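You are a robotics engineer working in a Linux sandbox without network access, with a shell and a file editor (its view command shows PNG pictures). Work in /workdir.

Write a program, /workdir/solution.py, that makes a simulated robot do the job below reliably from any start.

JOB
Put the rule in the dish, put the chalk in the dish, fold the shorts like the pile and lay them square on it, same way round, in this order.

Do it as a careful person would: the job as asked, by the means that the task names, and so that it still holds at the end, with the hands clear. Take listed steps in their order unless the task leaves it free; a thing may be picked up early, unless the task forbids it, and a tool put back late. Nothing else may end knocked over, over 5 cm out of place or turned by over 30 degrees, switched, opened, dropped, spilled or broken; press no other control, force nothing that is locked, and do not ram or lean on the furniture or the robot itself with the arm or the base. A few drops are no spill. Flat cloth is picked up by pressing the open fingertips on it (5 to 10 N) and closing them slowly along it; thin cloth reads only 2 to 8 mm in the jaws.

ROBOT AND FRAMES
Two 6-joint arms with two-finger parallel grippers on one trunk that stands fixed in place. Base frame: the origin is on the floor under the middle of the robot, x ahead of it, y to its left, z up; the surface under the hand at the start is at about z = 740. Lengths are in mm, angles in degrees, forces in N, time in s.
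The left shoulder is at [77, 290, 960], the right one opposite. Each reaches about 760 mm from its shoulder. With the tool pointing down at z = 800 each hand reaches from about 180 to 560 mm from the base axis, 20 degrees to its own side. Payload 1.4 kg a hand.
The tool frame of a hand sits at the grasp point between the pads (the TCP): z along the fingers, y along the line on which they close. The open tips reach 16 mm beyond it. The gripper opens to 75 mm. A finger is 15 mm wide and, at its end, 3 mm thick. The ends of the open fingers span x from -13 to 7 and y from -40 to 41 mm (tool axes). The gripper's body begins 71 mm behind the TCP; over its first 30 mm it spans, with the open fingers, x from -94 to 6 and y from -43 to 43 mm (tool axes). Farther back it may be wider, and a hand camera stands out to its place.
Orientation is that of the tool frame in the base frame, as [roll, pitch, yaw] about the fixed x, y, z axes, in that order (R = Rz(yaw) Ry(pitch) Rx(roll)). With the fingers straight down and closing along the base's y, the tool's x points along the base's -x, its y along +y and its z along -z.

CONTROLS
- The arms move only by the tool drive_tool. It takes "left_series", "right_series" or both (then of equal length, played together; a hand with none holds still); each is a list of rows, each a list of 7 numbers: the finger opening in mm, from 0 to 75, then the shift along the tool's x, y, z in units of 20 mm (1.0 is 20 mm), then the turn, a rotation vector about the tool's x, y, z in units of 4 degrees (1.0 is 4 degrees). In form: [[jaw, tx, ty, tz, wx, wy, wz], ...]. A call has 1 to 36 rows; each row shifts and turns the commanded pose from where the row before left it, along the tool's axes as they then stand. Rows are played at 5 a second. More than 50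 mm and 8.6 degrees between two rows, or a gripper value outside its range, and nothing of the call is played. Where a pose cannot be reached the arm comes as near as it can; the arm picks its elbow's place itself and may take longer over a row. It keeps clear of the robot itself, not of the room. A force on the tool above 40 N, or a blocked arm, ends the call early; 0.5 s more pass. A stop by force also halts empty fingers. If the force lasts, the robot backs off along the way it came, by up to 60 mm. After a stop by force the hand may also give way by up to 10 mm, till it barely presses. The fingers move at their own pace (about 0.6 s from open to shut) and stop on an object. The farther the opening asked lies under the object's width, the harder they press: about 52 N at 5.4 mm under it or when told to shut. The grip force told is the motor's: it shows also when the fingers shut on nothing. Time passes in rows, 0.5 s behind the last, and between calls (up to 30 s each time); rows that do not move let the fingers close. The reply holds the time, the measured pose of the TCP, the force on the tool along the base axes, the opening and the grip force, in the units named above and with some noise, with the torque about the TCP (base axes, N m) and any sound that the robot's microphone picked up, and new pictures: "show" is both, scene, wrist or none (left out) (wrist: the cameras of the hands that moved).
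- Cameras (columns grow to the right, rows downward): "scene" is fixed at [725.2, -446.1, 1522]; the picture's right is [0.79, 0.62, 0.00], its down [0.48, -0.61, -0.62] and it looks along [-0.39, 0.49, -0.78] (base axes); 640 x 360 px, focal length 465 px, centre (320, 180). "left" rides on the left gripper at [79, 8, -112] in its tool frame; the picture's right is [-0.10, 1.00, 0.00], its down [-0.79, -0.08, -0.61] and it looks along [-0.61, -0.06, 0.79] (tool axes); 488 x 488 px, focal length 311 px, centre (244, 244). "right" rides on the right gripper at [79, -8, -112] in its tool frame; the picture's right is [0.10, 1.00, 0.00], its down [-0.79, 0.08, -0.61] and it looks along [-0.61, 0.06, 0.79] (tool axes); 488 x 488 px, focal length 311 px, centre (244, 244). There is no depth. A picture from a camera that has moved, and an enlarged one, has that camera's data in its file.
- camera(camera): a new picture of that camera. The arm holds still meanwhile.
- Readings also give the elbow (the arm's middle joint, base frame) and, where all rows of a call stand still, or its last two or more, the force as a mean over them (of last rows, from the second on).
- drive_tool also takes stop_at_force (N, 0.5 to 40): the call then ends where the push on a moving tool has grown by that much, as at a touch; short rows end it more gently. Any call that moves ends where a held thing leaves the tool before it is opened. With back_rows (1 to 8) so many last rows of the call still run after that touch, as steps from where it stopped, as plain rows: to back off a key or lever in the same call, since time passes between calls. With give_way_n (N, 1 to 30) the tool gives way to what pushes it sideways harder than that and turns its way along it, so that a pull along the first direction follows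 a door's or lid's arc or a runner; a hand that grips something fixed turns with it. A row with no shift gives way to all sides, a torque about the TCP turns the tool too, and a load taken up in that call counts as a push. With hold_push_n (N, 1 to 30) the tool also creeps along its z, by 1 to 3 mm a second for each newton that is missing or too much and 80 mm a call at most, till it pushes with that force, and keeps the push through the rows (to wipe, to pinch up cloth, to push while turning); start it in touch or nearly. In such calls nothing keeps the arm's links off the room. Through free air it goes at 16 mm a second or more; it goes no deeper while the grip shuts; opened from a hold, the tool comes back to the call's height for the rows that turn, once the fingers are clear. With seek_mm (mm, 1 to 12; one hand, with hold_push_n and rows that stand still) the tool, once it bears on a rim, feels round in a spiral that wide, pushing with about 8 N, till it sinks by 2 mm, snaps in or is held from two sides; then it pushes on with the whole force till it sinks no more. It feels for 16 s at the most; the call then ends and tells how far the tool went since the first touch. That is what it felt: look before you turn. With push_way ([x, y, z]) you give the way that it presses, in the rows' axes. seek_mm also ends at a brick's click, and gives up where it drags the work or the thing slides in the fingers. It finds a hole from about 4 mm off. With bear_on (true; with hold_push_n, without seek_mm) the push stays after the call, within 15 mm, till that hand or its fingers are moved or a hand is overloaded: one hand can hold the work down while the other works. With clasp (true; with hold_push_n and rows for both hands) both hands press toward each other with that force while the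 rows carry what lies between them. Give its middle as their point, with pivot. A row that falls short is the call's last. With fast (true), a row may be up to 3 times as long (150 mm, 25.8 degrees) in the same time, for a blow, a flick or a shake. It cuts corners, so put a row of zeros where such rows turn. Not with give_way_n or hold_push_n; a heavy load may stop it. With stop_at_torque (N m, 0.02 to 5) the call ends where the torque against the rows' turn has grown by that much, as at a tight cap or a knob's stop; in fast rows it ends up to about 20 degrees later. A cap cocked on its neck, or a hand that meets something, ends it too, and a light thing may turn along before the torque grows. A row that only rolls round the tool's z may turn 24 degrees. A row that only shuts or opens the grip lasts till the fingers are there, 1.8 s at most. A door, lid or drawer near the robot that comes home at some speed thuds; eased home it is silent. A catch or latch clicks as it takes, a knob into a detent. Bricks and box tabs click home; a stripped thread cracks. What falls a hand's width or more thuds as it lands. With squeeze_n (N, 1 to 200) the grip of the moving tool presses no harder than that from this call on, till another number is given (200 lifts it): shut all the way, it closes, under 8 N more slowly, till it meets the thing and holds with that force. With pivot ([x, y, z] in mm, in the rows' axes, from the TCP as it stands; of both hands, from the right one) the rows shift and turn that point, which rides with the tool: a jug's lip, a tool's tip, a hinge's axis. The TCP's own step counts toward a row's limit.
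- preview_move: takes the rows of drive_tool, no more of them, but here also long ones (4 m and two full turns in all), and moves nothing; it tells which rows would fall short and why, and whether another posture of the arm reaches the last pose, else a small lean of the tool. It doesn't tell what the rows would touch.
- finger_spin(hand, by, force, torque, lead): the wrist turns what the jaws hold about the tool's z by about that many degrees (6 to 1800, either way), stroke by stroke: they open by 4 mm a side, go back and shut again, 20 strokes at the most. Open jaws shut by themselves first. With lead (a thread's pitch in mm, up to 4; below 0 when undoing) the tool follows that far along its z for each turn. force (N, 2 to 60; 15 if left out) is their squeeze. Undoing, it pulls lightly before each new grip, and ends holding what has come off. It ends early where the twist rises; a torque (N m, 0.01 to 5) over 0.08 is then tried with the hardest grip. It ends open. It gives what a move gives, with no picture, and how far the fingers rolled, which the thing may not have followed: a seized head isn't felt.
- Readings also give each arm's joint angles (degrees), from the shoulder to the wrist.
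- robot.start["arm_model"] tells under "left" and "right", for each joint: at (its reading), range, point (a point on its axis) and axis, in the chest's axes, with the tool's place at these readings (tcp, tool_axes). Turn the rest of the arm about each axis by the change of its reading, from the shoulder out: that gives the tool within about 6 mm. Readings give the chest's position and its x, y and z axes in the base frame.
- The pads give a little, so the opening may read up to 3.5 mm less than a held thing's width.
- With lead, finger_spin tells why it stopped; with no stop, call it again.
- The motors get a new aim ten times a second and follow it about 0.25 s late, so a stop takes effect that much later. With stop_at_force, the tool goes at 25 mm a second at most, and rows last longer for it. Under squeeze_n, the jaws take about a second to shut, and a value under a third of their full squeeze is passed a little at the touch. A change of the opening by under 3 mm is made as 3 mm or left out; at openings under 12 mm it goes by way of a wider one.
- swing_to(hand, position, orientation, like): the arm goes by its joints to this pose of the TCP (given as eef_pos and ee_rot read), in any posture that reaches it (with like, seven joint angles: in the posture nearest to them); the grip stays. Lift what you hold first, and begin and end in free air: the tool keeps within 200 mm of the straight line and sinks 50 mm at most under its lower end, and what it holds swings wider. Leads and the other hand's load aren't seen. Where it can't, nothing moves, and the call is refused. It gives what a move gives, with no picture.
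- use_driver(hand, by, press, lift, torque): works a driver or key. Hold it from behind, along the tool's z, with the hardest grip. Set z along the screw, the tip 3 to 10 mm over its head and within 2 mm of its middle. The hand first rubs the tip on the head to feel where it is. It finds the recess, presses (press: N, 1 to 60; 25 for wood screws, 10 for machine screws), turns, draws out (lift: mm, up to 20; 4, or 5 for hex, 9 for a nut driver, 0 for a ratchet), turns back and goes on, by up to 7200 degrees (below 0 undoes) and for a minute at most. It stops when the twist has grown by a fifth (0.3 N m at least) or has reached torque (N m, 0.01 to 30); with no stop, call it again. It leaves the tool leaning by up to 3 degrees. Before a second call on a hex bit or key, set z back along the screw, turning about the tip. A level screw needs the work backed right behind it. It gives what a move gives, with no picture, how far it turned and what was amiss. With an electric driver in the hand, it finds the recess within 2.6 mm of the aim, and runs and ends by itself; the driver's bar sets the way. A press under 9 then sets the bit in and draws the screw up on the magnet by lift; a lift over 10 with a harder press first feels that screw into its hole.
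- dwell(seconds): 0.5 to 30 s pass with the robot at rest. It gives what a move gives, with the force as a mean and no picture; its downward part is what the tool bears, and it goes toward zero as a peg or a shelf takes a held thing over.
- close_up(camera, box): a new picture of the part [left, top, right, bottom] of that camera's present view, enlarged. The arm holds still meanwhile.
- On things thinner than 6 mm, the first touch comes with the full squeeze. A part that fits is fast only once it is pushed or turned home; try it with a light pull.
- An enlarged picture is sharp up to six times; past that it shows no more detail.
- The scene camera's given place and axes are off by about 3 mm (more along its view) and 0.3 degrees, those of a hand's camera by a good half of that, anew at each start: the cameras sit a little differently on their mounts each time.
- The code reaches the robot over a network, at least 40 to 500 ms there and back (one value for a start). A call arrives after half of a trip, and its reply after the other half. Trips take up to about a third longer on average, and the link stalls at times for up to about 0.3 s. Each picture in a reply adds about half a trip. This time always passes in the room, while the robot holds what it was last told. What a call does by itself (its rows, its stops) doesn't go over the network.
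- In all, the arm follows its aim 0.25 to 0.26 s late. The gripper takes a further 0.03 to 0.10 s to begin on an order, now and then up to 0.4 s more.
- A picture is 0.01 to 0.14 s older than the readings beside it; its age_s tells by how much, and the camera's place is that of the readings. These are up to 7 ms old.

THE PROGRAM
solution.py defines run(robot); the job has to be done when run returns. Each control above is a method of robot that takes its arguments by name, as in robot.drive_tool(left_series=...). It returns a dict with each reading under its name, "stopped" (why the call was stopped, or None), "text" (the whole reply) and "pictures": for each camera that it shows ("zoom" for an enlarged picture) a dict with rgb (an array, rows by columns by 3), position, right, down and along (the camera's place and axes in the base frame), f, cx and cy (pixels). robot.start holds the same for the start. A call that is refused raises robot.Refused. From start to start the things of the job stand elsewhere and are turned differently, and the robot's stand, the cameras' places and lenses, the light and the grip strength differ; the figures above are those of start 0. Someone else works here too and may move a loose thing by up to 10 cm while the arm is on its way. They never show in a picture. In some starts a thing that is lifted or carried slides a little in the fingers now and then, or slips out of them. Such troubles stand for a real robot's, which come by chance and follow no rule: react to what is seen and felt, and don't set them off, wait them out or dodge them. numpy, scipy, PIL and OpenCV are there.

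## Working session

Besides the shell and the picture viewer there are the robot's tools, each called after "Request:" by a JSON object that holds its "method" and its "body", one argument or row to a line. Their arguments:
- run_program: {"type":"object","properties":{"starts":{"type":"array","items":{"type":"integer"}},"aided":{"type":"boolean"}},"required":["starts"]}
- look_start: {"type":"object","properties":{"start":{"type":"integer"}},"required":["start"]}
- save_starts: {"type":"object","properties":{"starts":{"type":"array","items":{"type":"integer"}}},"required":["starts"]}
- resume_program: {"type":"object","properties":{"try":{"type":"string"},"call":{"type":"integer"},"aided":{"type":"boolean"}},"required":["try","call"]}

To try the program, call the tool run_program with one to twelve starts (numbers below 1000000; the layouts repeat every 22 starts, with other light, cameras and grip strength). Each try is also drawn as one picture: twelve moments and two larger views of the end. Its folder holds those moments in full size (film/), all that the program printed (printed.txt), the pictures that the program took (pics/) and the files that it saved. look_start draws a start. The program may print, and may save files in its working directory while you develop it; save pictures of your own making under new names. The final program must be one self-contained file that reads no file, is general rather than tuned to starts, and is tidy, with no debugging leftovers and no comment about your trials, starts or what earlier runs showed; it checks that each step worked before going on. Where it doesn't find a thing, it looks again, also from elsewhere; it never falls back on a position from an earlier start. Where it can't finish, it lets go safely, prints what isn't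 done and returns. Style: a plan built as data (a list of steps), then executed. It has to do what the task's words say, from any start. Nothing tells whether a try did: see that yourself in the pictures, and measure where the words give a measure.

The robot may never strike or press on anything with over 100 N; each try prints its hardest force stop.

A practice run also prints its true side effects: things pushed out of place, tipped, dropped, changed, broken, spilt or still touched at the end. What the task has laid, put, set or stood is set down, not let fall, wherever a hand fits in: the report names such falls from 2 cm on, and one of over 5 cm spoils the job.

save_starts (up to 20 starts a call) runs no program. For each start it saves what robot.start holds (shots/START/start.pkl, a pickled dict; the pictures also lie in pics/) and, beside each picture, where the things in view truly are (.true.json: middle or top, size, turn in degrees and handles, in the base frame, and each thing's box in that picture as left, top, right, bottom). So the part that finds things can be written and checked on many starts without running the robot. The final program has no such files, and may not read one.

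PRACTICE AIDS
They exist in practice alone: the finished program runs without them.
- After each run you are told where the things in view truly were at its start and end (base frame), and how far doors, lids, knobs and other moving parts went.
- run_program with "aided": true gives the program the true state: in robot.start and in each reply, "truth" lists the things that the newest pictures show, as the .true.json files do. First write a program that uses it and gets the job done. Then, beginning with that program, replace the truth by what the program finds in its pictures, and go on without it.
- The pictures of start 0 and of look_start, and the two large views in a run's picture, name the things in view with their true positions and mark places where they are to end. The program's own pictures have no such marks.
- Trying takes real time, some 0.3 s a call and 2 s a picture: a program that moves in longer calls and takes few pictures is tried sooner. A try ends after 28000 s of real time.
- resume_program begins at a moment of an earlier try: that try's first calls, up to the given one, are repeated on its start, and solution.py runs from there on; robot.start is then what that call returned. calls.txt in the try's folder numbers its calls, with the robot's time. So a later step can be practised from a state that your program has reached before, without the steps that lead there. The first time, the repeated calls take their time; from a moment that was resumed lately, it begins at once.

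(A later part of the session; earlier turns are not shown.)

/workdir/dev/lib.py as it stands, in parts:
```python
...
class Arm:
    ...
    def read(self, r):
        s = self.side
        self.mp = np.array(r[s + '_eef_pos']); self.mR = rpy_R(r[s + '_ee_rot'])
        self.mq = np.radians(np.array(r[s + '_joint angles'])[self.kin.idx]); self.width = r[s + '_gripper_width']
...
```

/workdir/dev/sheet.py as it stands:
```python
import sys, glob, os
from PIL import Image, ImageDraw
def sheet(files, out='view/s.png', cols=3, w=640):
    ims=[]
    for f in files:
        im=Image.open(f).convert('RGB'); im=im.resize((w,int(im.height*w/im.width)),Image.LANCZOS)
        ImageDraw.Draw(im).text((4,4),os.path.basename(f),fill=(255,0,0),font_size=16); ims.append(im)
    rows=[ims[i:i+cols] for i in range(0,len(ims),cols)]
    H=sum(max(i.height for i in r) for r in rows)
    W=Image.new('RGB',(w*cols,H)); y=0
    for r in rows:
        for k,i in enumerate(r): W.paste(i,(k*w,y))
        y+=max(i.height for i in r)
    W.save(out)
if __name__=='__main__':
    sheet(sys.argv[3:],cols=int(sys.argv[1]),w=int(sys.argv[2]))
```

Request:
{"method": "resume_program", "body": {
  "try": "024_start46",
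  "call": 47,
  "aided": true
}}

```text
start 46: the program crashed; ended at 98 s after 0 calls; force stops 0; side effects: crew shorts is still touched; picture: runs/025_start46/film.png
truly, at the start (base frame, mm): rule middle [495.0, 193.0, 751.0], turned -60.0 degrees; crew dish top [293.0, 205.0, 744.0], turned -95.0 degrees; chalk middle [626.0, 181.0, 751.0], turned 99.0 degrees; work shorts middle [468.0, -260.0, 743.0], its own corners (two of the hem, then the upper outer ends) [[259.0, 77.0, 746.0], [203.0, -555.0, 746.0], [691.0, -479.0, 747.0], [725.0, -87.0, 751.0]], the middle of its top edge [709.0, -281.0, 742.0], 100% lying open; dish middle [293.0, 205.0, 754.0], turned -95.0 degrees
truly, at the end (base frame, mm): rule middle [495.0, 193.0, 751.0], turned -60.0 degrees; crew dish top [293.0, 205.0, 744.0], turned -95.0 degrees; chalk middle [626.0, 181.0, 751.0], turned 99.0 degrees; work shorts middle [530.0, -170.0, 753.0], its own corners (two of the hem, then the upper outer ends) [[566.0, -320.0, 741.0], [587.0, -356.0, 742.0], [675.0, -251.0, 744.0], [657.0, -242.0, 764.0]], the middle of its top edge [697.0, -58.0, 750.0], 30% lying open; dish middle [293.0, 205.0, 754.0], turned -95.0 degrees
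Traceback (most recent call last):
  File "solution.py", line 198, in run
    try: body(robot, {s: Arm(robot, s) for s in ('left', 'right')})
         ~~~~^^^^^^^^^^^^^^^^^^^^^^^^^^^^^^^^^^^^^^^^^^^^^^^^^^^^^^
  File "solution.py", line 349, in body
    pile = [t for t in robot.start['truth'] if t['name'] == 'folded shorts'][0]; P = np.array(pile['centre'][:2]); pa = np.radians(pile['yaw'] + 90); PU, PV = axes(pa)
           ~~~~~~~~~~~~~~~~~~~~~~~~~~~~~~~~~~~~~~~~~~~~~~~~~~~~~~~~~~~~~~~~~^^^
IndexError: list index out of range
```

```bash
cd /workdir; d=runs/025_start46; grep -v room $d/my.txt | cut -c1-170 ; tail -2 $d/calls.txt; python3 dev/sheet.py 3 640 $(ls $d/pics/*zoom.png | tail -6)
```

```text
46 93.8 s drive_tool
47 97.2 s drive_toolls: cannot access 'runs/025_start46/pics/*zoom.png': No such file or directory
Traceback (most recent call last):
AttributeError: '_idat' object has no attribute 'fileno'

During handling of the above exception, another exception occurred:

Traceback (most recent call last):
  File "/workdir/dev/sheet.py", line 16, in <module>
    sheet(sys.argv[3:],cols=int(sys.argv[1]),w=int(sys.argv[2]))
    ~~~~~^^^^^^^^^^^^^^^^^^^^^^^^^^^^^^^^^^^^^^^^^^^^^^^^^^^^^^^
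  File "/workdir/dev/sheet.py", line 14, in sheet
    W.save(out)
    ~~~~~~^^^^^
ValueError: cannot write empty image
```

View /workdir/view/s.png

```bash
cd /workdir; ls dev; cat dev/kin.py; cat dev/mk.sh
```

```text
F.npy
e1.py
e10.py
e11.py
e12.py
e2.py
e3.py
e4.py
e5.py
e6.py
e7.py
e8.py
e9.py
kin.py
lib.py
mk.sh
ortho.py
outline.npy
poses.pkl
sheet.py
t1.py
t2.py
t3.py
t4.py
t5.py
t6.py
truepose.py
import numpy as np
from scipy.spatial.transform import Rotation as Rot

def rotv(v):
    return Rot.from_rotvec(v).as_matrix()

def axis_rot(a, t):
    x, y, z = a
    K = np.array([[0, -z, y], [z, 0, -x], [-y, x, 0]])
    return np.eye(3) + np.sin(t) * K + (1 - np.cos(t)) * (K @ K)

def wrap(a):
    return (a + np.pi) % (2 * np.pi) - np.pi

class Kin:
    def __init__(self, start, side):
        m = start['arm_model'][side]
        self.idx = [i for i, a in enumerate(m['axis']) if np.linalg.norm(a) > .5]
        c = np.array([0, 0, round(start['chest position'][2])])
        self.at = np.radians(np.array(m['at'])[self.idx])
        self.axis = np.array([np.array(m['axis'][i]) / np.linalg.norm(m['axis'][i]) for i in self.idx])
        self.point = np.array([m['point'][i] for i in self.idx]) + c
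        self.lim = np.radians(np.array(m['range'])[self.idx])
        self.p0 = np.array(m['tcp']) + c
        u, _, vt = np.linalg.svd(np.array(m['tool_axes']).T)
        self.R0 = u @ vt
        P = self.point
        self.base = P[0, :2]
        wrist = P[5] + self.axis[5] * (self.axis[5] @ (P[4] - P[5]))
        self.wrist = self.R0.T @ (wrist - self.p0)
        self.offset = np.linalg.norm(P[1, :2] - P[0, :2])
        self.links = [np.linalg.norm(b - a) for a, b in ((P[1], P[2]), (P[2], P[3]), (P[3], wrist))]
        self.sign = np.array([self.axis[0, 2], 1, 1, 1, 1, self.axis[5] @ self.R0[:, 2]]).round()
        self.sign[4] = np.sign(self.axis[4] @ np.cross(self.R0[:, 2], self.axis[1]))
        self.zero = np.zeros(6)
        self.zero = self.at - self.solve(self.p0, self.R0)[0]
    def fk(self, q, jac=False):
        R = np.eye(3); t = np.zeros(3); A = []; P = []
        for a, p, d in zip(self.axis, self.point, q - self.at):
            A.append(R @ a); P.append(R @ p + t)
            Ri = axis_rot(a, d)
            t = t + R @ (p - Ri @ p); R = R @ Ri
        pos = R @ self.p0 + t; Rt = R @ self.R0
        if not jac: return pos, Rt
        A = np.array(A); P = np.array(P)
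        return pos, Rt, np.vstack([np.cross(A, pos - P).T, A.T]), P
    def solve(self, p, R):
        """joint angles and room (mm or degrees to the nearest limit) for stacked poses"""
        w = p + R @ self.wrist
        az = np.arctan2(w[..., 1] - self.base[1], w[..., 0] - self.base[0])
        out = np.stack([np.cos(az), np.sin(az), 0 * az], -1); side = np.stack([-np.sin(az), np.cos(az), 0 * az], -1)
        z = R[..., 2]
        pitch = np.arctan2((z * out).sum(-1), -z[..., 2])
        swing = np.arcsin(np.clip((z * side).sum(-1), -1, 1))
        hinge = out * np.cos(pitch)[..., None] + np.array([0, 0, 1.]) * np.sin(pitch)[..., None]
        roll = np.arctan2((R[..., 1] * hinge).sum(-1), -(R[..., 0] * hinge).sum(-1))
        a, b, c = self.links
        r = np.linalg.norm(w[..., :2] - self.base, axis=-1) - self.offset - c * np.sin(pitch)
        h = w[..., 2] - self.point[1, 2] + c * np.cos(pitch)
        d = np.hypot(r, h)
        bend = np.arccos(np.clip((d * d - a * a - b * b) / (2 * a * b), -1, 1))
        upper = np.arctan2(r, h) - np.arctan2(b * np.sin(bend), a + b * np.cos(bend))
        q = wrap(np.stack([az, upper, bend, np.pi - pitch - upper - bend, swing, roll], -1) * self.sign + self.zero)
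        room = np.degrees(np.minimum(q - self.lim[:, 0], self.lim[:, 1] - q))
        room[..., 2] = np.minimum(np.degrees(self.lim[2, 1] - q[..., 2]), a + b - d)
        return q, room.min(-1)
    def ik(self, p, R, q=None, margin=0.):
        q, room = self.solve(np.asarray(p, float), R)
        return q, max(0., margin - room) * 10

DOWN = np.diag([-1., 1, -1])
def tool_R(yaw=0., lean=0., az=0.):
    a = np.radians(az)
    return rotv(np.radians(lean) * np.array([np.sin(a), -np.cos(a), 0])) @ rotv([0, 0, np.radians(yaw)]) @ DOWN
#!/bin/bash
cd /workdir; rm -f /tmp/variant_*; cat dev/kin.py dev/lib.py "$@" > solution.py; python3 -m py_compile solution.py; date
```

```bash
cd /workdir; cat dev/lib.py
```

```text
import pickle, time, builtins
_log=open('my.txt','a')
def print(*a): builtins.print(*a,file=_log,flush=True)
from PIL import Image
class Log:
    def __init__(self, robot):
        self.robot = robot; self.start = robot.start; self.Refused = robot.Refused
        self.calls = [('start', {}, robot.start)]; self.last = robot.start
    def __getattr__(self, name):
        f = getattr(self.robot, name)
        def call(**kw):
            t = time.time()
            r = f(**kw)
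            r['real'] = time.time() - t
            self.calls.append((name, kw, r))
            if 'left_eef_pos' in r or 'right_eef_pos' in r: self.last = r
            return r
        return call
    def save(self):
        pickle.dump(self.calls, open('log.pkl', 'wb'))

def rpy_R(r):
    return Rot.from_euler('xyz', r, degrees=True).as_matrix()

def rows_between(p0, R0, p1, R1, jaw, step=25., turn=6.):
    rv = Rot.from_matrix(R0.T @ R1).as_rotvec()
    n = max(1, int(np.ceil(max(np.linalg.norm(p1 - p0) / step, np.degrees(np.linalg.norm(rv)) / turn))))
    rows = []; R = R0
    for i in range(n):
        rows.append([jaw, *(R.T @ (p1 - p0) / n / 20), *(np.degrees(rv) / n / 4)])
        R = R @ rotv(rv / n)
    return [[float(v) for v in r] for r in rows]

def rows_of(poses, p0, R0):
    """poses: list of (p, R, jaw)"""
    rows = []
    for p, R, jaw in poses:
        rows.append([float(jaw), *map(float, R0.T @ (p - p0) / 20), *map(float, np.degrees(Rot.from_matrix(R0.T @ R).as_rotvec()) / 4)])
        p0, R0 = p, R
    return rows

class Arm:
    def __init__(self, robot, side):
        self.robot, self.side = robot, side
        self.kin = Kin(robot.start, side)
        self.read(robot.start); self.reset(); self.jaw = float(np.clip(round(robot.start[side + '_gripper_width']), 0, 75))
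        if self.jaw < 30: self.jaw = 0.
    def read(self, r):
        s = self.side
        self.mp = np.array(r[s + '_eef_pos']); self.mR = rpy_R(r[s + '_ee_rot'])
        self.mq = np.radians(np.array(r[s + '_joint angles'])[self.kin.idx]); self.width = r[s + '_gripper_width']
    def reset(self):
        self.p, self.R, self.q = self.mp.copy(), self.mR.copy(), self.mq.copy()
    def joint_path(self, p, R, step=35., turn=7., jaw=None):
        q1, e = self.kin.ik(np.array(p, float), R, self.q, margin=1.5)
        if e > 1: print('unreachable', self.side, p, round(e, 1))
        for n in range(1, 200):
            P = [self.kin.fk(self.q + (q1 - self.q) * t) for t in np.linspace(0, 1, n + 1)]
            if all(np.linalg.norm(b[0] - a[0]) <= step and Rot.from_matrix(a[1].T @ b[1]).magnitude() <= np.radians(turn) for a, b in zip(P, P[1:])): break
        return [(p, R, self.jaw if jaw is None else jaw) for p, R in P[1:]]
    def line(self, p, R=None, step=25., turn=6., jaw=None, frm=None):
        p0, R0 = (self.p, self.R) if frm is None else frm[:2]
        p = np.array(p, float); R = R0 if R is None else R
        rv = Rot.from_matrix(R0.T @ R).as_rotvec()
        n = max(1, int(np.ceil(max(np.linalg.norm(p - p0) / step, np.degrees(np.linalg.norm(rv)) / turn))))
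        return [(p0 + (p - p0) * t, R0 @ rotv(rv * t), self.jaw if jaw is None else jaw) for t in np.linspace(0, 1, n + 1)[1:]]

def play(robot, arms, paths, **kw):
    """paths: dict side -> list of poses"""
    n = max(len(p) for p in paths.values())
    paths = {s: p + [p[-1]] * (n - len(p)) for s, p in paths.items()}
    show = kw.pop('show', None)
    for i in range(0, n, 36):
        args = {s + '_series': rows_of(p[i:i + 36], arms[s].p, arms[s].R) for s, p in paths.items()}
        if show and i + 36 >= n: args['show'] = show
        r = robot.drive_tool(**args, **kw)
        short = 'out of reach' in r['text']
        for s, a in arms.items():
            a.read(r)
            if s in paths:
                a.p, a.R, a.jaw = paths[s][i:i + 36][-1]
                a.q = a.kin.ik(a.p, a.R, a.mq)[0]
                r[s + '_cmd'] = (a.p, a.R, a.q)
                if r['stopped'] or short or 'hold_push_n' in kw: a.reset()
        if short or r['stopped']:
            print('  !', [l for l in r['text'].split('\n') if 'reach' in l or 'stop' in l])
        if r['stopped']: break
    return r

import os
TIP = np.array([0., 0, 16])
Z = 740.
def variant(tag):
    for i in range(100):
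        try:
            os.close(os.open(f'/tmp/variant_{tag}_{i}', os.O_CREAT | os.O_EXCL)); return i
        except FileExistsError: pass
def at_tip(tip, R): return np.array(tip, float) - R @ TIP
def tool2(yaw, pitch=0., roll=0.):
    """yaw of the ridge; tips leaned forward along the ridge by pitch; then leaned toward the left of the ridge by roll"""
    return rotv([0, 0, np.radians(yaw)]) @ rotv([np.radians(roll), 0, 0]) @ rotv([0, -np.radians(pitch), 0]) @ DOWN
def say(r, side, tag=''):
    print(tag, r['clock'], r[side+'_eef_pos'], r[side+'_ee_rot'], r[side+'_ft_force'], 'w', r[side+'_gripper_width'], r[side+'_grasp_force'], 'stop' if r['stopped'] else '')
def shorts(r):
    t = [t for t in r.get('truth', []) if t['name'] == 'work shorts']
    return t[0] if t else None
def pinch(robot, arms, goals, opening=75., force=7., rows=8, top=Z, show=None):
    """goals: side -> (xy, R)"""
    play(robot, arms, {s: arms[s].joint_path(at_tip([*xy, top + 70], R), R, jaw=opening) for s, (xy, R) in goals.items()})
    play(robot, arms, {s: arms[s].line(at_tip([*xy, top + 22], R), R) for s, (xy, R) in goals.items()})
    for s, (xy, R) in goals.items():
        a = arms[s]; way = [float(v) for v in R.T @ [0, 0, -1]]
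        r = play(robot, arms, {s: a.line(a.p) * 3}, hold_push_n=force, push_way=way); say(r, s, 'touch')
        r = play(robot, arms, {s: [(a.p, a.R, j) for j in np.linspace(opening, 0, rows + 1)[1:]] + [(a.p, a.R, 0.)]}, hold_push_n=force, push_way=way, **({'show': show} if show else {})); say(r, s, 'shut')
    return r
def spline(arm, keys, step=25., turn=6.):
    """keys: list of (tip, R); through tip points"""
    out = []; frm = None
    for k in keys:
        out += arm.line(at_tip(k[0], k[1]), k[1], step, turn, jaw=k[2] if len(k) > 2 else (out[-1][2] if out else None), frm=frm); frm = out[-1]
    return out
def run(robot):
    robot = Log(robot)
    try: body(robot, {s: Arm(robot, s) for s in ('left', 'right')})
    finally: robot.save()

def start_no():
    return int(os.getcwd().split('start')[-1].split('_')[0])
def tools(yaw, pitch, roll):
    yaw, pitch, roll = np.broadcast_arrays(yaw, pitch, roll)
    return Rot.from_euler('ZXY', np.c_[yaw.ravel(), roll.ravel(), -pitch.ravel()], degrees=True).as_matrix() @ DOWN
HULL = np.array([[106, y, -122] for y in (-25, 25)] + [[x, y, -71] for x in (-94, 6) for y in (-43, 43)] + [[-44, y, -200] for y in (-45, 45)], float)
def fit_tool(arm, tip, yaw, pitch=0., roll=0., rolls=None, room=10., floor=Z + 10, w=1.):
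    """reachable (pitch, roll) nearest to the wish"""
    Pp, Rr = np.meshgrid(np.arange(-80, 81, 2.), np.arange(-86, 87, 2.) if rolls is None else rolls)
    Pp, Rr = Pp.ravel(), Rr.ravel()
    Rs = tools(yaw, Pp, Rr); ps = np.asarray(tip, float) - Rs @ TIP
    q, rm = arm.kin.solve(ps, Rs)
    low = (ps[:, None, 2] + Rs[:, 2] @ HULL.T).min(1)
    cost = (Pp - pitch) ** 2 + w * (Rr - roll) ** 2 + 1e3 * np.maximum(room - rm, 0) ** 2 + 1e3 * np.maximum(floor - low, 0) ** 2
    i = cost.argmin()
    if rm[i] < 2: print('  no reach', arm.side, np.round(tip), Pp[i], Rr[i], round(rm[i], 1))
    return Rs[i], Pp[i], Rr[i]
def touch(robot, arms, s, force):
    a = arms[s]
    for i in range(6):
        z0 = a.mp[2]
        r = play(robot, arms, {s: a.line(a.p) * 3}, hold_push_n=force, push_way=[float(v) for v in a.R.T @ [0, 0, -1]])
        if z0 - a.mp[2] < 5 and r[s + '_ft_force'][2] > force / 2: break
    say(r, s, f'touch {i} tipz {(a.mp + a.mR @ TIP)[2]:.1f}')
def pinch(robot, arms, goals, opening=75., force=7., rows=6, top=Z, show='wrist', shift=None):
    play(robot, arms, {s: arms[s].joint_path(at_tip([*xy, top + 70], R), R, jaw=opening) for s, (xy, R) in goals.items()})
    play(robot, arms, {s: arms[s].line(at_tip([*xy, top + 18], R), R) for s, (xy, R) in goals.items()})
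    for s, (xy, R) in goals.items():
        a = arms[s]; touch(robot, arms, s, force)
        d = np.zeros(3) if shift is None else np.r_[shift[s], 0]
        r = play(robot, arms, {s: [(a.p + d * t, a.R, opening * (1 - t)) for t in np.linspace(0, 1, rows + 1)[1:]] + [(a.p + d, a.R, 0.)]}, hold_push_n=force, push_way=[float(v) for v in a.R.T @ [0, 0, -1]], show=show); say(r, s, 'shut')
    return r
def together(arms, keys, step=30., turn=7.):
    """keys: side -> list of (tip, R[, jaw]); equal number of rows per key"""
    out = {s: [] for s in keys}
    for i in range(len(next(iter(keys.values())))):
        frm = {s: out[s][-1] if out[s] else (arms[s].p, arms[s].R, arms[s].jaw) for s in keys}
        goal = {s: (at_tip(*keys[s][i][:2]), keys[s][i][1], keys[s][i][2] if len(keys[s][i]) > 2 else frm[s][2]) for s in keys}
        n = max(len(arms[s].line(goal[s][0], goal[s][1], step, turn, frm=frm[s])) for s in keys)
        for s in keys:
            rv = Rot.from_matrix(frm[s][1].T @ goal[s][1]).as_rotvec()
            out[s] += [(frm[s][0] + (goal[s][0] - frm[s][0]) * t, frm[s][1] @ rotv(rv * t), goal[s][2]) for t in np.linspace(0, 1, n + 1)[1:]]
    return out
def tip_of(a): return a.p + a.R @ TIP
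def snap(robot, centre=(450, -250, 780), half=330):
    p = robot.start['pictures']['scene'] if 'scene' in robot.start.get('pictures', {}) else robot.camera(camera='scene')['pictures']['scene']
    robot.start.setdefault('pictures', {})['scene'] = p
    d = np.array(centre) - p['position']; z = d @ p['along']
    u, v, h = p['cx'] + p['f'] * (d @ p['right']) / z, p['cy'] + p['f'] * (d @ p['down']) / z, half * p['f'] / z
    h = min(h, 179); w = h * 16 / 9; u = np.clip(u, w, 640 - w); v = np.clip(v, h, 360 - h)
    return robot.close_up(camera='scene', box=[int(u - w), int(v - h), int(u + w), int(v + h)])
def tell(r, tag=''):
    t = shorts(r)
    if t: print(tag, 'own', np.array(t['own_corners']).astype(int).tolist(), 'neck', t['neck'], 'top', t['top_z'])

def spheres(k, q):
    p, R, _, P = k.fk(q, True); w = p + R @ k.wrist
    seg = lambda a, b, n: a + (b - a) * np.linspace(0, 1, n)[:, None]
    T = lambda pts: p + np.array(pts, float) @ R.T
    parts = [(seg(P[1], P[2], 7), 60), (seg(P[2], P[3], 7), 55), (seg(P[3], w, 3), 70), (T([[-44, 0, -130]]), 55), (T([[-66, 0, -90], [-22, 0, -90]]), 48), (T([[82, 0, -120]]), 35), (T([[35, 0, -125]]), 20), (T([[0, 0, 0], [-10, 0, -40]]), 22)]
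    return np.vstack([a for a, _ in parts]), np.concatenate([[r] * len(a) for a, r in parts])
def gap(arms, poses):
    (a, ra), (b, rb) = [spheres(arms[s].kin, arms[s].kin.solve(*poses[s][:2])[0]) for s in ('left', 'right')]
    return (np.linalg.norm(a[:, None] - b[None], axis=-1) - ra[:, None] - rb[None]).min()
def report(arms, paths, tag=''):
    n = len(paths['left'])
    print(tag, 'gap', [int(gap(arms, {s: paths[s][i] for s in paths})) for i in range(n)])
    for s in paths: print('  room', s, [int(arms[s].kin.solve(p, R)[1]) for p, R, _ in paths[s]])
import cv2
edge = lambda u: np.interp(u, [-195, -125, -25, 0, 50, 112, 183, 240, 285], [317, 312, 300, 286, 279, 262, 233, 198, 196])
def axes(ang): return np.array([np.cos(ang), np.sin(ang)]), np.array([-np.sin(ang), np.cos(ang)])
def project(p, P):
    d = np.asarray(P, float) - p['position']; z = d @ np.asarray(p['along'])
    return np.stack([p['cx'] + p['f'] * (d @ np.asarray(p['right'])) / z, p['cy'] + p['f'] * (d @ np.asarray(p['down'])) / z], -1)
def greenness(rgb):
    c = cv2.GaussianBlur(rgb.astype('f4'), (0, 0), 1.)
    return (c[..., 1] - (c[..., 0] + 2 * c[..., 2]) / 3) / (c.mean(-1) + 10)
def edge_offset(pic, xy, out, z):
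    along = np.array([out[1], -out[0]]); t = np.arange(-8, 9, 2.); v = np.arange(-30, 30.1, .5)
    P = xy + t[:, None, None] * along + v[None, :, None] * out
    uv = project(pic, np.concatenate([P, np.full(P.shape[:2] + (1,), z)], -1)).astype('f4')
    g = cv2.remap(greenness(pic['rgb']), uv[..., 0] - .5, uv[..., 1] - .5, cv2.INTER_LINEAR) > .13
    return np.median(v[0] + g.sum(1) * .5)
def true_tip(a): return a.mp + a.mR @ TIP
def edge_pinch(robot, arms, s, xy, R, out, depth, opening=60., force=7.):
    """xy: point of the edge"""
    a = arms[s]; want = depth - opening / 2
    play(robot, arms, {s: a.joint_path(at_tip([*xy, Z + 70], R), R, jaw=75.)})
    r = play(robot, arms, {s: a.line(at_tip([*xy, Z + 22], R), R)}, show='wrist')
    for i in range(3):
        tip = true_tip(a); off = edge_offset(r['pictures'][s], tip[:2], out, Z + 4); print(s, 'edge', off, tip.round(1))
        if abs(off) < 25: break
        r = play(robot, arms, {s: a.line(a.p + np.r_[out * off, 0])}, show='wrist')
    play(robot, arms, {s: a.line(a.p + np.r_[out * (off - want), 0], jaw=opening) * 1 + [(a.p + np.r_[out * (off - want), 0], a.R, opening)]})
    touch(robot, arms, s, force)
    tip = true_tip(a); pic = robot.camera(camera=s)['pictures'][s]; off = edge_offset(pic, tip[:2], out, tip[2] + 3); print(s, 'edge at touch', off, 'depth', off + opening / 2)
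    d = np.r_[-out * opening / 2, 0]
    r = play(robot, arms, {s: [(a.p + d * t, a.R, opening * (1 - t)) for t in np.linspace(0, 1, 5)[1:]] + [(a.p + d, a.R, 0.)] * 2}, hold_push_n=force, push_way=[float(v) for v in a.R.T @ [0, 0, -1]], show='wrist'); say(r, s, 'shut')
    return tip[:2] - out * opening / 2, off + opening / 2
def frame(robot):
    t = shorts(robot.start); hem, waist = np.array(t['own_corners'][1][:2]), np.array(t['own_corners'][2][:2])
    ang = np.arctan2(*(waist - hem)[::-1]) - np.arctan2(121, 480)
    U, V = axes(ang); return (hem + U * 195 + V * 317 + waist - U * 285 + V * 196) / 2, U, V, np.degrees(ang)
def down_way(a): return [float(v) for v in a.R.T @ [0, 0, -1]]
def pinch2(robot, arms, s, xy, Rt, force=10., squeeze=15., opening=75., n=8, top=Z + 6, shift=(0, 0)):
    a = arms[s]
    play(robot, arms, {s: a.joint_path(at_tip([*xy, top + 60], Rt), Rt, jaw=opening)})
    play(robot, arms, {s: a.line(at_tip([*xy, top + 12], Rt), Rt)})
    touch(robot, arms, s, force)
    js = list(np.linspace(opening, 14, n + 1)[1:]) if n else []
    path = [(a.p + np.r_[np.array(shift) * (1 - j / opening), 0] + a.R[:, 0] * .3 * (i % 2 - .5), a.R, j) for i, j in enumerate(js + [0.] * 6)]
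    r = play(robot, arms, {s: path}, hold_push_n=force, push_way=down_way(a), squeeze_n=squeeze, show='wrist'); say(r, s, 'shut')
    return r
def shut(robot, arms, s, force, squeeze, show='wrist'):
    a = arms[s]
    for i in range(3):
        r = play(robot, arms, {s: [(a.p, a.R, 0.)] * 4}, hold_push_n=force, push_way=down_way(a), squeeze_n=squeeze, show=show); say(r, s, 'shut')
        if not r['stopped']: break
    return r
from scipy.optimize import minimize, brentq
def turn_rates(vg=250., ug=49.):
    u, v = np.meshgrid(np.arange(-190, 285, 10.), np.arange(5, 320, 10.)); m = (v < edge(u)) & (v > -u * .25)
    P = np.c_[np.abs(u[m] - 12) + 12 - ug, vg - v[m]]; P = P[np.linalg.norm(P, axis=1) > 50]
    az = np.radians(np.arange(-180, 181, 5.)); w = []
    for a in az:
        def moment(o):
            vel = np.array([np.cos(a), np.sin(a)]) + o * np.c_[-P[:, 1], P[:, 0]]
            return ((P[:, 0] * vel[:, 1] - P[:, 1] * vel[:, 0]) / np.linalg.norm(vel, axis=1)).sum()
        w.append(brentq(moment, -.1, .1))
    c = P.mean(0)
    return az, np.array(w), np.arctan2(-c[1], -c[0])
def tow(path, th, model):
    az, w, axis = model; out = [th]; off = []
    for d in np.diff(path, axis=0):
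        a = wrap(np.arctan2(d[1], d[0]) - th); off.append(wrap(a - axis))
        th = th + np.interp(a, az, w) * np.hypot(*d); out.append(th)
    return np.array(out), np.array(off)
def bezier(P, n=40):
    t = np.linspace(0, 1, n + 1)[:, None]
    return (1 - t) ** 3 * P[0] + 3 * t * (1 - t) ** 2 * P[1] + 3 * t * t * (1 - t) * P[2] + t ** 3 * P[3]
def plan_tow(K0, th0, K1, th1, model, base=(60, -300), reach=700.):
    def cost(x):
        path = bezier([K0, x[:2], x[2:], K1]); th, off = tow(path, th0, model)
        return (np.degrees(th[-1] - th1) * 3) ** 2 + (np.degrees(off) ** 6).mean() ** (1 / 3) / 5 + (np.maximum(np.linalg.norm(path - base, axis=1) - reach, 0) ** 2).sum()
    x = minimize(cost, np.r_[K0 + (K1 - K0) / 3 + [50, 0], K0 + (K1 - K0) * .75 + [130, 0]], method='Nelder-Mead', options=dict(maxiter=500)).x
    path = bezier([K0, x[:2], x[2:], K1]); return (path, *tow(path, th0, model))
```

```bash
cd /workdir; cat dev/e7.py; echo ------; cat dev/e11.py; echo ------; cat dev/e12.py
```

```text
def S1(robot, arms, depth=25., uL=-135, uR=215, target=(450, -35), rollR=40, bulge=.08, sweep=0):
    L, R = arms['left'], arms['right']
    o = np.array(shorts(robot.start)['centre'][:2]) - [468, -260]
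    U, V = axes(np.radians(-5)); C = np.array([425, -257]) + o
    u = {'left': uL, 'right': uR}
    s_ = {}
    play(robot, arms, {'left': L.joint_path([330, 250, 950], tool2(0)), 'right': R.joint_path([400, -200, 950], tool2(0, 15))})
    for s in u:
        xy = C + U * u[s] + V * edge(u[s])
        Rt, p, r = fit_tool(arms[s], [*(xy + V * 10), Z + 30], -5, (0 if xy[0] > 300 else -12), 0, rolls=[0.]); print(s, xy, p, r)
        at, d = edge_pinch(robot, arms, s, xy, Rt, V, depth)
        u[s] = (at - C) @ U; s_[s] = edge(u[s]) - d
    print(u, s_); snap(robot)
    v0 = {s: (tip_of(arms[s])[:2] - C) @ V for s in u}
    C2 = np.array(target, float)
    def keys(pts):
        out = {s: [] for s in u}
        for pt, rl, rr in pts:
            for s, roll, pitch in (('left', rl, -5), ('right', rr, 35)):
                tip = np.r_[pt[s][0] + U * u[s] + V * pt[s][1], Z + pt[s][2]]
                out[s].append((tip, fit_tool(arms[s], tip, -5, pitch, roll)[0]))
        return out
    d = s_['left'] - s_['right']
    def pts(Cc, v, z, ang):
        a = np.radians(ang)
        return {'left': (Cc, v, z), 'right': (Cc, v - d * np.cos(a), max(8, z - d * np.sin(a)))}
    k = s_['left'] / 253
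    path = together(arms, keys([(pts(C, v0['left'], 90, 20), -10, 0), (pts((C + C2) / 2, 215 * k, 180 * k, 45), -35, 0), (pts(C2, 160 * k, 240 * k, 62), -50, 10)])); report(arms, path, 'slide')
    r = play(robot, arms, path, show='wrist'); tell(r, 'slid'); snap(robot)
    t = shorts(r); hem, waist = np.array(t['own_corners'][1][:2]), np.array(t['own_corners'][2][:2])
    ang = np.arctan2(*(waist - hem)[::-1]) - np.arctan2(121, 480); print('angle', np.degrees(ang))
    U, V = axes(ang); C3 = (hem + U * 195 + V * 317 + waist - U * 285 + V * 196) / 2; print('C3', C3, 'wanted', C2)
    def tri(t):
        out = {}
        for s in u:
            r_ = s_[s] - 8; k = 1 + bulge * 4 * t * (1 - t)
            out[s] = (C3, -r_ * t * k, 16 + r_ * (1 - t) * k)
        return out
    path = together(arms, keys([(tri(0), -70, 20), (tri(.25), -70, 25), (tri(.5), -65, 30), (tri(.75), -60, rollR)])); report(arms, path, 'over')
    r = play(robot, arms, path, show='wrist'); tell(r, 'mid'); snap(robot)
    path = together(arms, keys([(tri(1), -50, rollR)]), step=15); report(arms, path, 'down')
    r = play(robot, arms, path, show='wrist'); tell(r, 'down'); snap(robot); say(r, 'left'); say(r, 'right')
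    r = play(robot, arms, {s: arms[s].line(arms[s].p + [0, 0, 6], jaw=20.) * 4 for s in u}, show='wrist')
    if sweep: r = play(robot, arms, {s: arms[s].line(arms[s].p - np.r_[V * sweep, 0], step=10) for s in u}, show='wrist')
    r = play(robot, arms, {s: arms[s].line(arms[s].p - arms[s].R[:, 2] * 30 + [0, 0, 50]) for s in u}, show='wrist')
    r = play(robot, arms, {'left': L.joint_path([330, 200, 980], tool2(0, 10))})
    r = play(robot, arms, {'right': R.joint_path([250, -600, 980], tool2(-45, 10))}, show='both'); tell(r, 'end'); snap(robot, (480, -200, 750), 230)

def body(robot, arms):
    S1(robot, arms, **{15: dict(depth=18), 46: dict(depth=27), 3: dict(depth=27, sweep=35), 33: dict(depth=18, sweep=25, uL=-150, uR=235)}[start_no()])
------
def body(robot, arms):
    L, R = arms['left'], arms['right']
    C, U, V, ang = frame(robot); k = variant('a'); print('variant', k)
    v = {'right': -250, 'left': -42}; pit = {'right': 12, 'left': 32}; Rt = {s: tool2(-92, pit[s]) for s in v}; u0 = 12
    play(robot, arms, {'right': R.joint_path([400, -350, 900], tool2(-70, 15))})
    xy = {s: C + U * u0 + V * v[s] for s in v}
    for h in (70, 18):
        path = {s: arms[s].joint_path(at_tip([*xy[s], Z + h], Rt[s]), Rt[s], jaw=75.) for s in v}
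        print('gap', gap(arms, {s: path[s][-1] for s in v}), [arms[s].kin.solve(*path[s][-1][:2])[1] for s in v])
        play(robot, arms, path)
    for s in v: touch(robot, arms, s, 12); shut(robot, arms, s, 12, 20)
    snap(robot, (480, -200, 800), 250)
    def keys(pts): return {s: [(tip, fit_tool(arms[s], tip, -92, pit[s], roll)[0]) for u, z, roll in pts for tip in [np.r_[C + U * u + V * v[s], Z + z]]] for s in v}
    path = together(arms, keys([(40, 60, 10), (120, 140, 40), (195, 210, 65)]), step=20); report(arms, path)
    r = play(robot, arms, path, show='wrist'); tell(r); snap(robot, (480, -200, 800), 250)
    path = together(arms, keys([(195, 185, 65), (150, 150, 65), (100, 100, 60)]), step=15); report(arms, path)
    r = play(robot, arms, path, show='wrist'); tell(r); snap(robot, (480, -200, 800), 250)
    path = together(arms, keys([(30, 28, 55)]), step=15); report(arms, path)
    r = play(robot, arms, path, show='wrist'); tell(r); snap(robot, (480, -200, 800), 250); say(r, 'left'); say(r, 'right')
    r = play(robot, arms, {'left': L.line(L.p + [0, 0, 5], jaw=40.) * 3 + L.line(L.p - L.R[:, 2] * 70 + [0, 0, 15], jaw=40.)})
    r = play(robot, arms, {'left': L.joint_path([380, 100, 1000], tool2(-70, 10))}, show='wrist'); tell(r); snap(robot, (500, -200, 780), 200)
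------
def body(robot, arms):
    L, R = arms['left'], arms['right']; k = variant('a')
    pile = [t for t in robot.start['truth'] if t['name'] == 'folded shorts'][0]; P = np.array(pile['centre'][:2]); pa = np.radians(pile['yaw'] + 90); PU, PV = axes(pa)
    model = turn_rates(); K0 = tip_of(R)[:2]; K1 = P - PU * 100 - PV * 92
    path, th, off = plan_tow(K0, np.radians(-4), K1, pa, model); print(K0, K1, np.degrees(th[::5]).round())
    s = np.r_[0, np.cumsum(np.linalg.norm(np.diff(path, axis=0), axis=1))]
    into = 158 - (path - P) @ PV
    z = Z + np.interp(into, [-150, -30, 150, 260], [28, 62, 62, 56])
    poses = []
    for p, t, h in zip(path[1:], th[1:], z[1:]):
        Rt = fit_tool(R, [*p, h], np.degrees(t) - 88, 12, 55, floor=h + 10)[0]; poses.append((at_tip([*p, h], Rt), Rt, 0.))
    full = []
    for p, Rt, j in poses: full += R.line(p, Rt, frm=full[-1] if full else None, step=22)
    n = len(full)
    for i in range(5):
        r = play(robot, arms, {'right': full[n * i // 5:n * (i + 1) // 5]}); say(r, 'right'); tell(r); snap(robot, (*tip_of(R)[:2] + [50, 70], 780), 230)
    r = play(robot, arms, {'right': R.line(R.p + [0, 0, 5], jaw=40.) * 3 + R.line(R.p - R.R[:, 2] * 70 + [0, 0, 15], jaw=40.)})
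    r = play(robot, arms, {'right': R.joint_path([330, -620, 1020], tool2(-60, 10))}, show='both'); tell(r, 'end'); snap(robot, (470, -750, 780), 200)
```

```bash
cd /workdir; python3 - <<'E'
import re
s=open('dev/e12.py').read()
s=s.replace("pile = [t for t in robot.start['truth'] if t['name'] == 'folded shorts'][0]; P = np.array(pile['centre'][:2]); pa = np.radians(pile['yaw'] + 90);","P = np.array([474., -753]); pa = np.radians(7);")
open('dev/e12.py','w').write(s)
E
cat shots/46/pics/*scene*.true.json | head -c 3000; dev/mk.sh dev/e12.py
```

```text
{"time_s": 0.0, "things": [{"name": "rule", "centre": [495.0, 193.0, 751.0], "size": [125.0, 16.0, 22.0], "yaw": -60.0, "tilt": 0, "foot_top_z": [740.0, 762.0], "box": [324, 258, 377, 274]}, {"name": "crew dish", "top": [293.0, 205.0, 744.0], "size": [114.0, 164.0], "yaw": -95.0}, {"name": "chalk", "centre": [626.0, 181.0, 751.0], "size": [75.0, 22.0, 22.0], "yaw": 99.0, "tilt": 0, "foot_top_z": [740.0, 762.0], "box": [297, 294, 330, 320]}, {"name": "work shorts", "centre": [468.0, -260.0, 743.0], "corners": [[691.0, -479.0, 747.0], [725.0, -87.0, 751.0], [259.0, 77.0, 746.0], [203.0, -555.0, 746.0]], "top_z": 758.0, "own_corners": [[259.0, 77.0, 746.0], [203.0, -555.0, 746.0], [691.0, -479.0, 747.0], [725.0, -87.0, 751.0]], "lies_open": 1.0, "neck": [709.0, -281.0, 742.0], "box": [116, 90, 364, 271]}, {"name": "dish", "centre": [293.0, 205.0, 754.0], "size": [120.0, 170.0, 28.0], "yaw": -95.0, "tilt": 0, "foot_top_z": [740.0, 768.0], "box": [361, 178, 434, 247]}]}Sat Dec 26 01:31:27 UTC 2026
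```

Request:
{"method": "resume_program", "body": {
  "try": "024_start46",
  "call": 47,
  "aided": true
}}

```text
start 46: the program ran to its end; ended at 120 s after 14 calls; force stops 0; side effects: none; picture: runs/026_start46/film.png
truly, at the start (base frame, mm): rule middle [495.0, 193.0, 751.0], turned -60.0 degrees; crew dish top [293.0, 205.0, 744.0], turned -95.0 degrees; chalk middle [626.0, 181.0, 751.0], turned 99.0 degrees; work shorts middle [468.0, -260.0, 743.0], its own corners (two of the hem, then the upper outer ends) [[259.0, 77.0, 746.0], [203.0, -555.0, 746.0], [691.0, -479.0, 747.0], [725.0, -87.0, 751.0]], the middle of its top edge [709.0, -281.0, 742.0], 100% lying open; dish middle [293.0, 205.0, 754.0], turned -95.0 degrees
truly, at the end (base frame, mm): rule middle [495.0, 193.0, 751.0], turned -60.0 degrees; crew dish top [293.0, 205.0, 744.0], turned -95.0 degrees; chalk middle [626.0, 181.0, 751.0], turned 99.0 degrees; work shorts middle [456.0, -713.0, 781.0], its own corners (two of the hem, then the upper outer ends) [[532.0, -808.0, 773.0], [558.0, -877.0, 773.0], [626.0, -744.0, 774.0], [607.0, -740.0, 795.0]], the middle of its top edge [582.0, -553.0, 773.0], 32% lying open; dish middle [293.0, 205.0, 754.0], turned -95.0 degrees; folded shorts middle [474.0, -754.0, 764.0], turned -83.0 degrees; folded shorts middle [456.0, -753.0, 748.0], turned -86.0 degrees
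```

```bash
cd /workdir; cat runs/026_start46/my.txt; ls runs/026_start46/pics; python3 dev/sheet.py 2 800 $(ls runs/026_start46/pics/*zoom*.png | tail -6)
```

```text
[ 432.07645751 -276.95957094] [ 385.95736443 -856.50118029] [-4. 13. 27. 38. 45. 47. 41. 27.  7.]
 100.5 [430.0, -421.5, 782.9] [124.5, 8.1, 98.7] [-0.4, 1.8, 1.9] w 7.2 32.5 
 own [[591, -399, 741], [620, -428, 742], [661, -280, 745], [641, -281, 765]] neck [585.0, -101.0, 749.0] top 790.0
 104.1 [481.2, -555.3, 807.2] [125.8, 8.4, 120.2] [-1.2, 4.7, 0.0] w 7.2 31.9 
 own [[622, -490, 741], [658, -511, 742], [647, -351, 745], [628, -360, 765]] neck [510.0, -212.0, 750.0] top 816.0
 107.1 [509.4, -650.5, 813.9] [123.8, 13.0, 118.5] [-1.8, 3.5, 0.9] w 7.2 32.3 
 own [[636, -564, 741], [675, -588, 741], [654, -428, 745], [636, -437, 766]] neck [502.0, -304.0, 750.0] top 821.0
 110.2 [467.4, -751.9, 807.1] [123.8, 16.1, 98.6] [1.5, -1.7, -2.4] w 7.2 32.3 
 own [[605, -668, 760], [646, -724, 741], [673, -586, 744], [661, -582, 768]] neck [577.0, -416.0, 749.0] top 810.0
 113.3 [366.3, -845.6, 809.1] [123.2, 12.9, 80.3] [1.2, -2.1, -0.2] w 7.2 32.8 
 own [[532, -808, 774], [558, -877, 773], [626, -744, 774], [607, -740, 796]] neck [582.0, -553.0, 771.0] top 811.0
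unreachable right [330, -620, 1020] 36.9
end own [[532, -808, 773], [558, -877, 773], [626, -744, 774], [607, -740, 795]] neck [582.0, -553.0, 773.0] top 801.0
065_left.json
065_left.png
068_scene.json
068_scene.png
069_zoom.json
069_zoom.png
071_zoom.json
071_zoom.png
074_zoom.json
074_zoom.png
076_zoom.json
076_zoom.png
079_zoom.json
079_zoom.png
081_right.json
081_right.png
081_scene.json
081_scene.png
082_zoom.json
082_zoom.png
```

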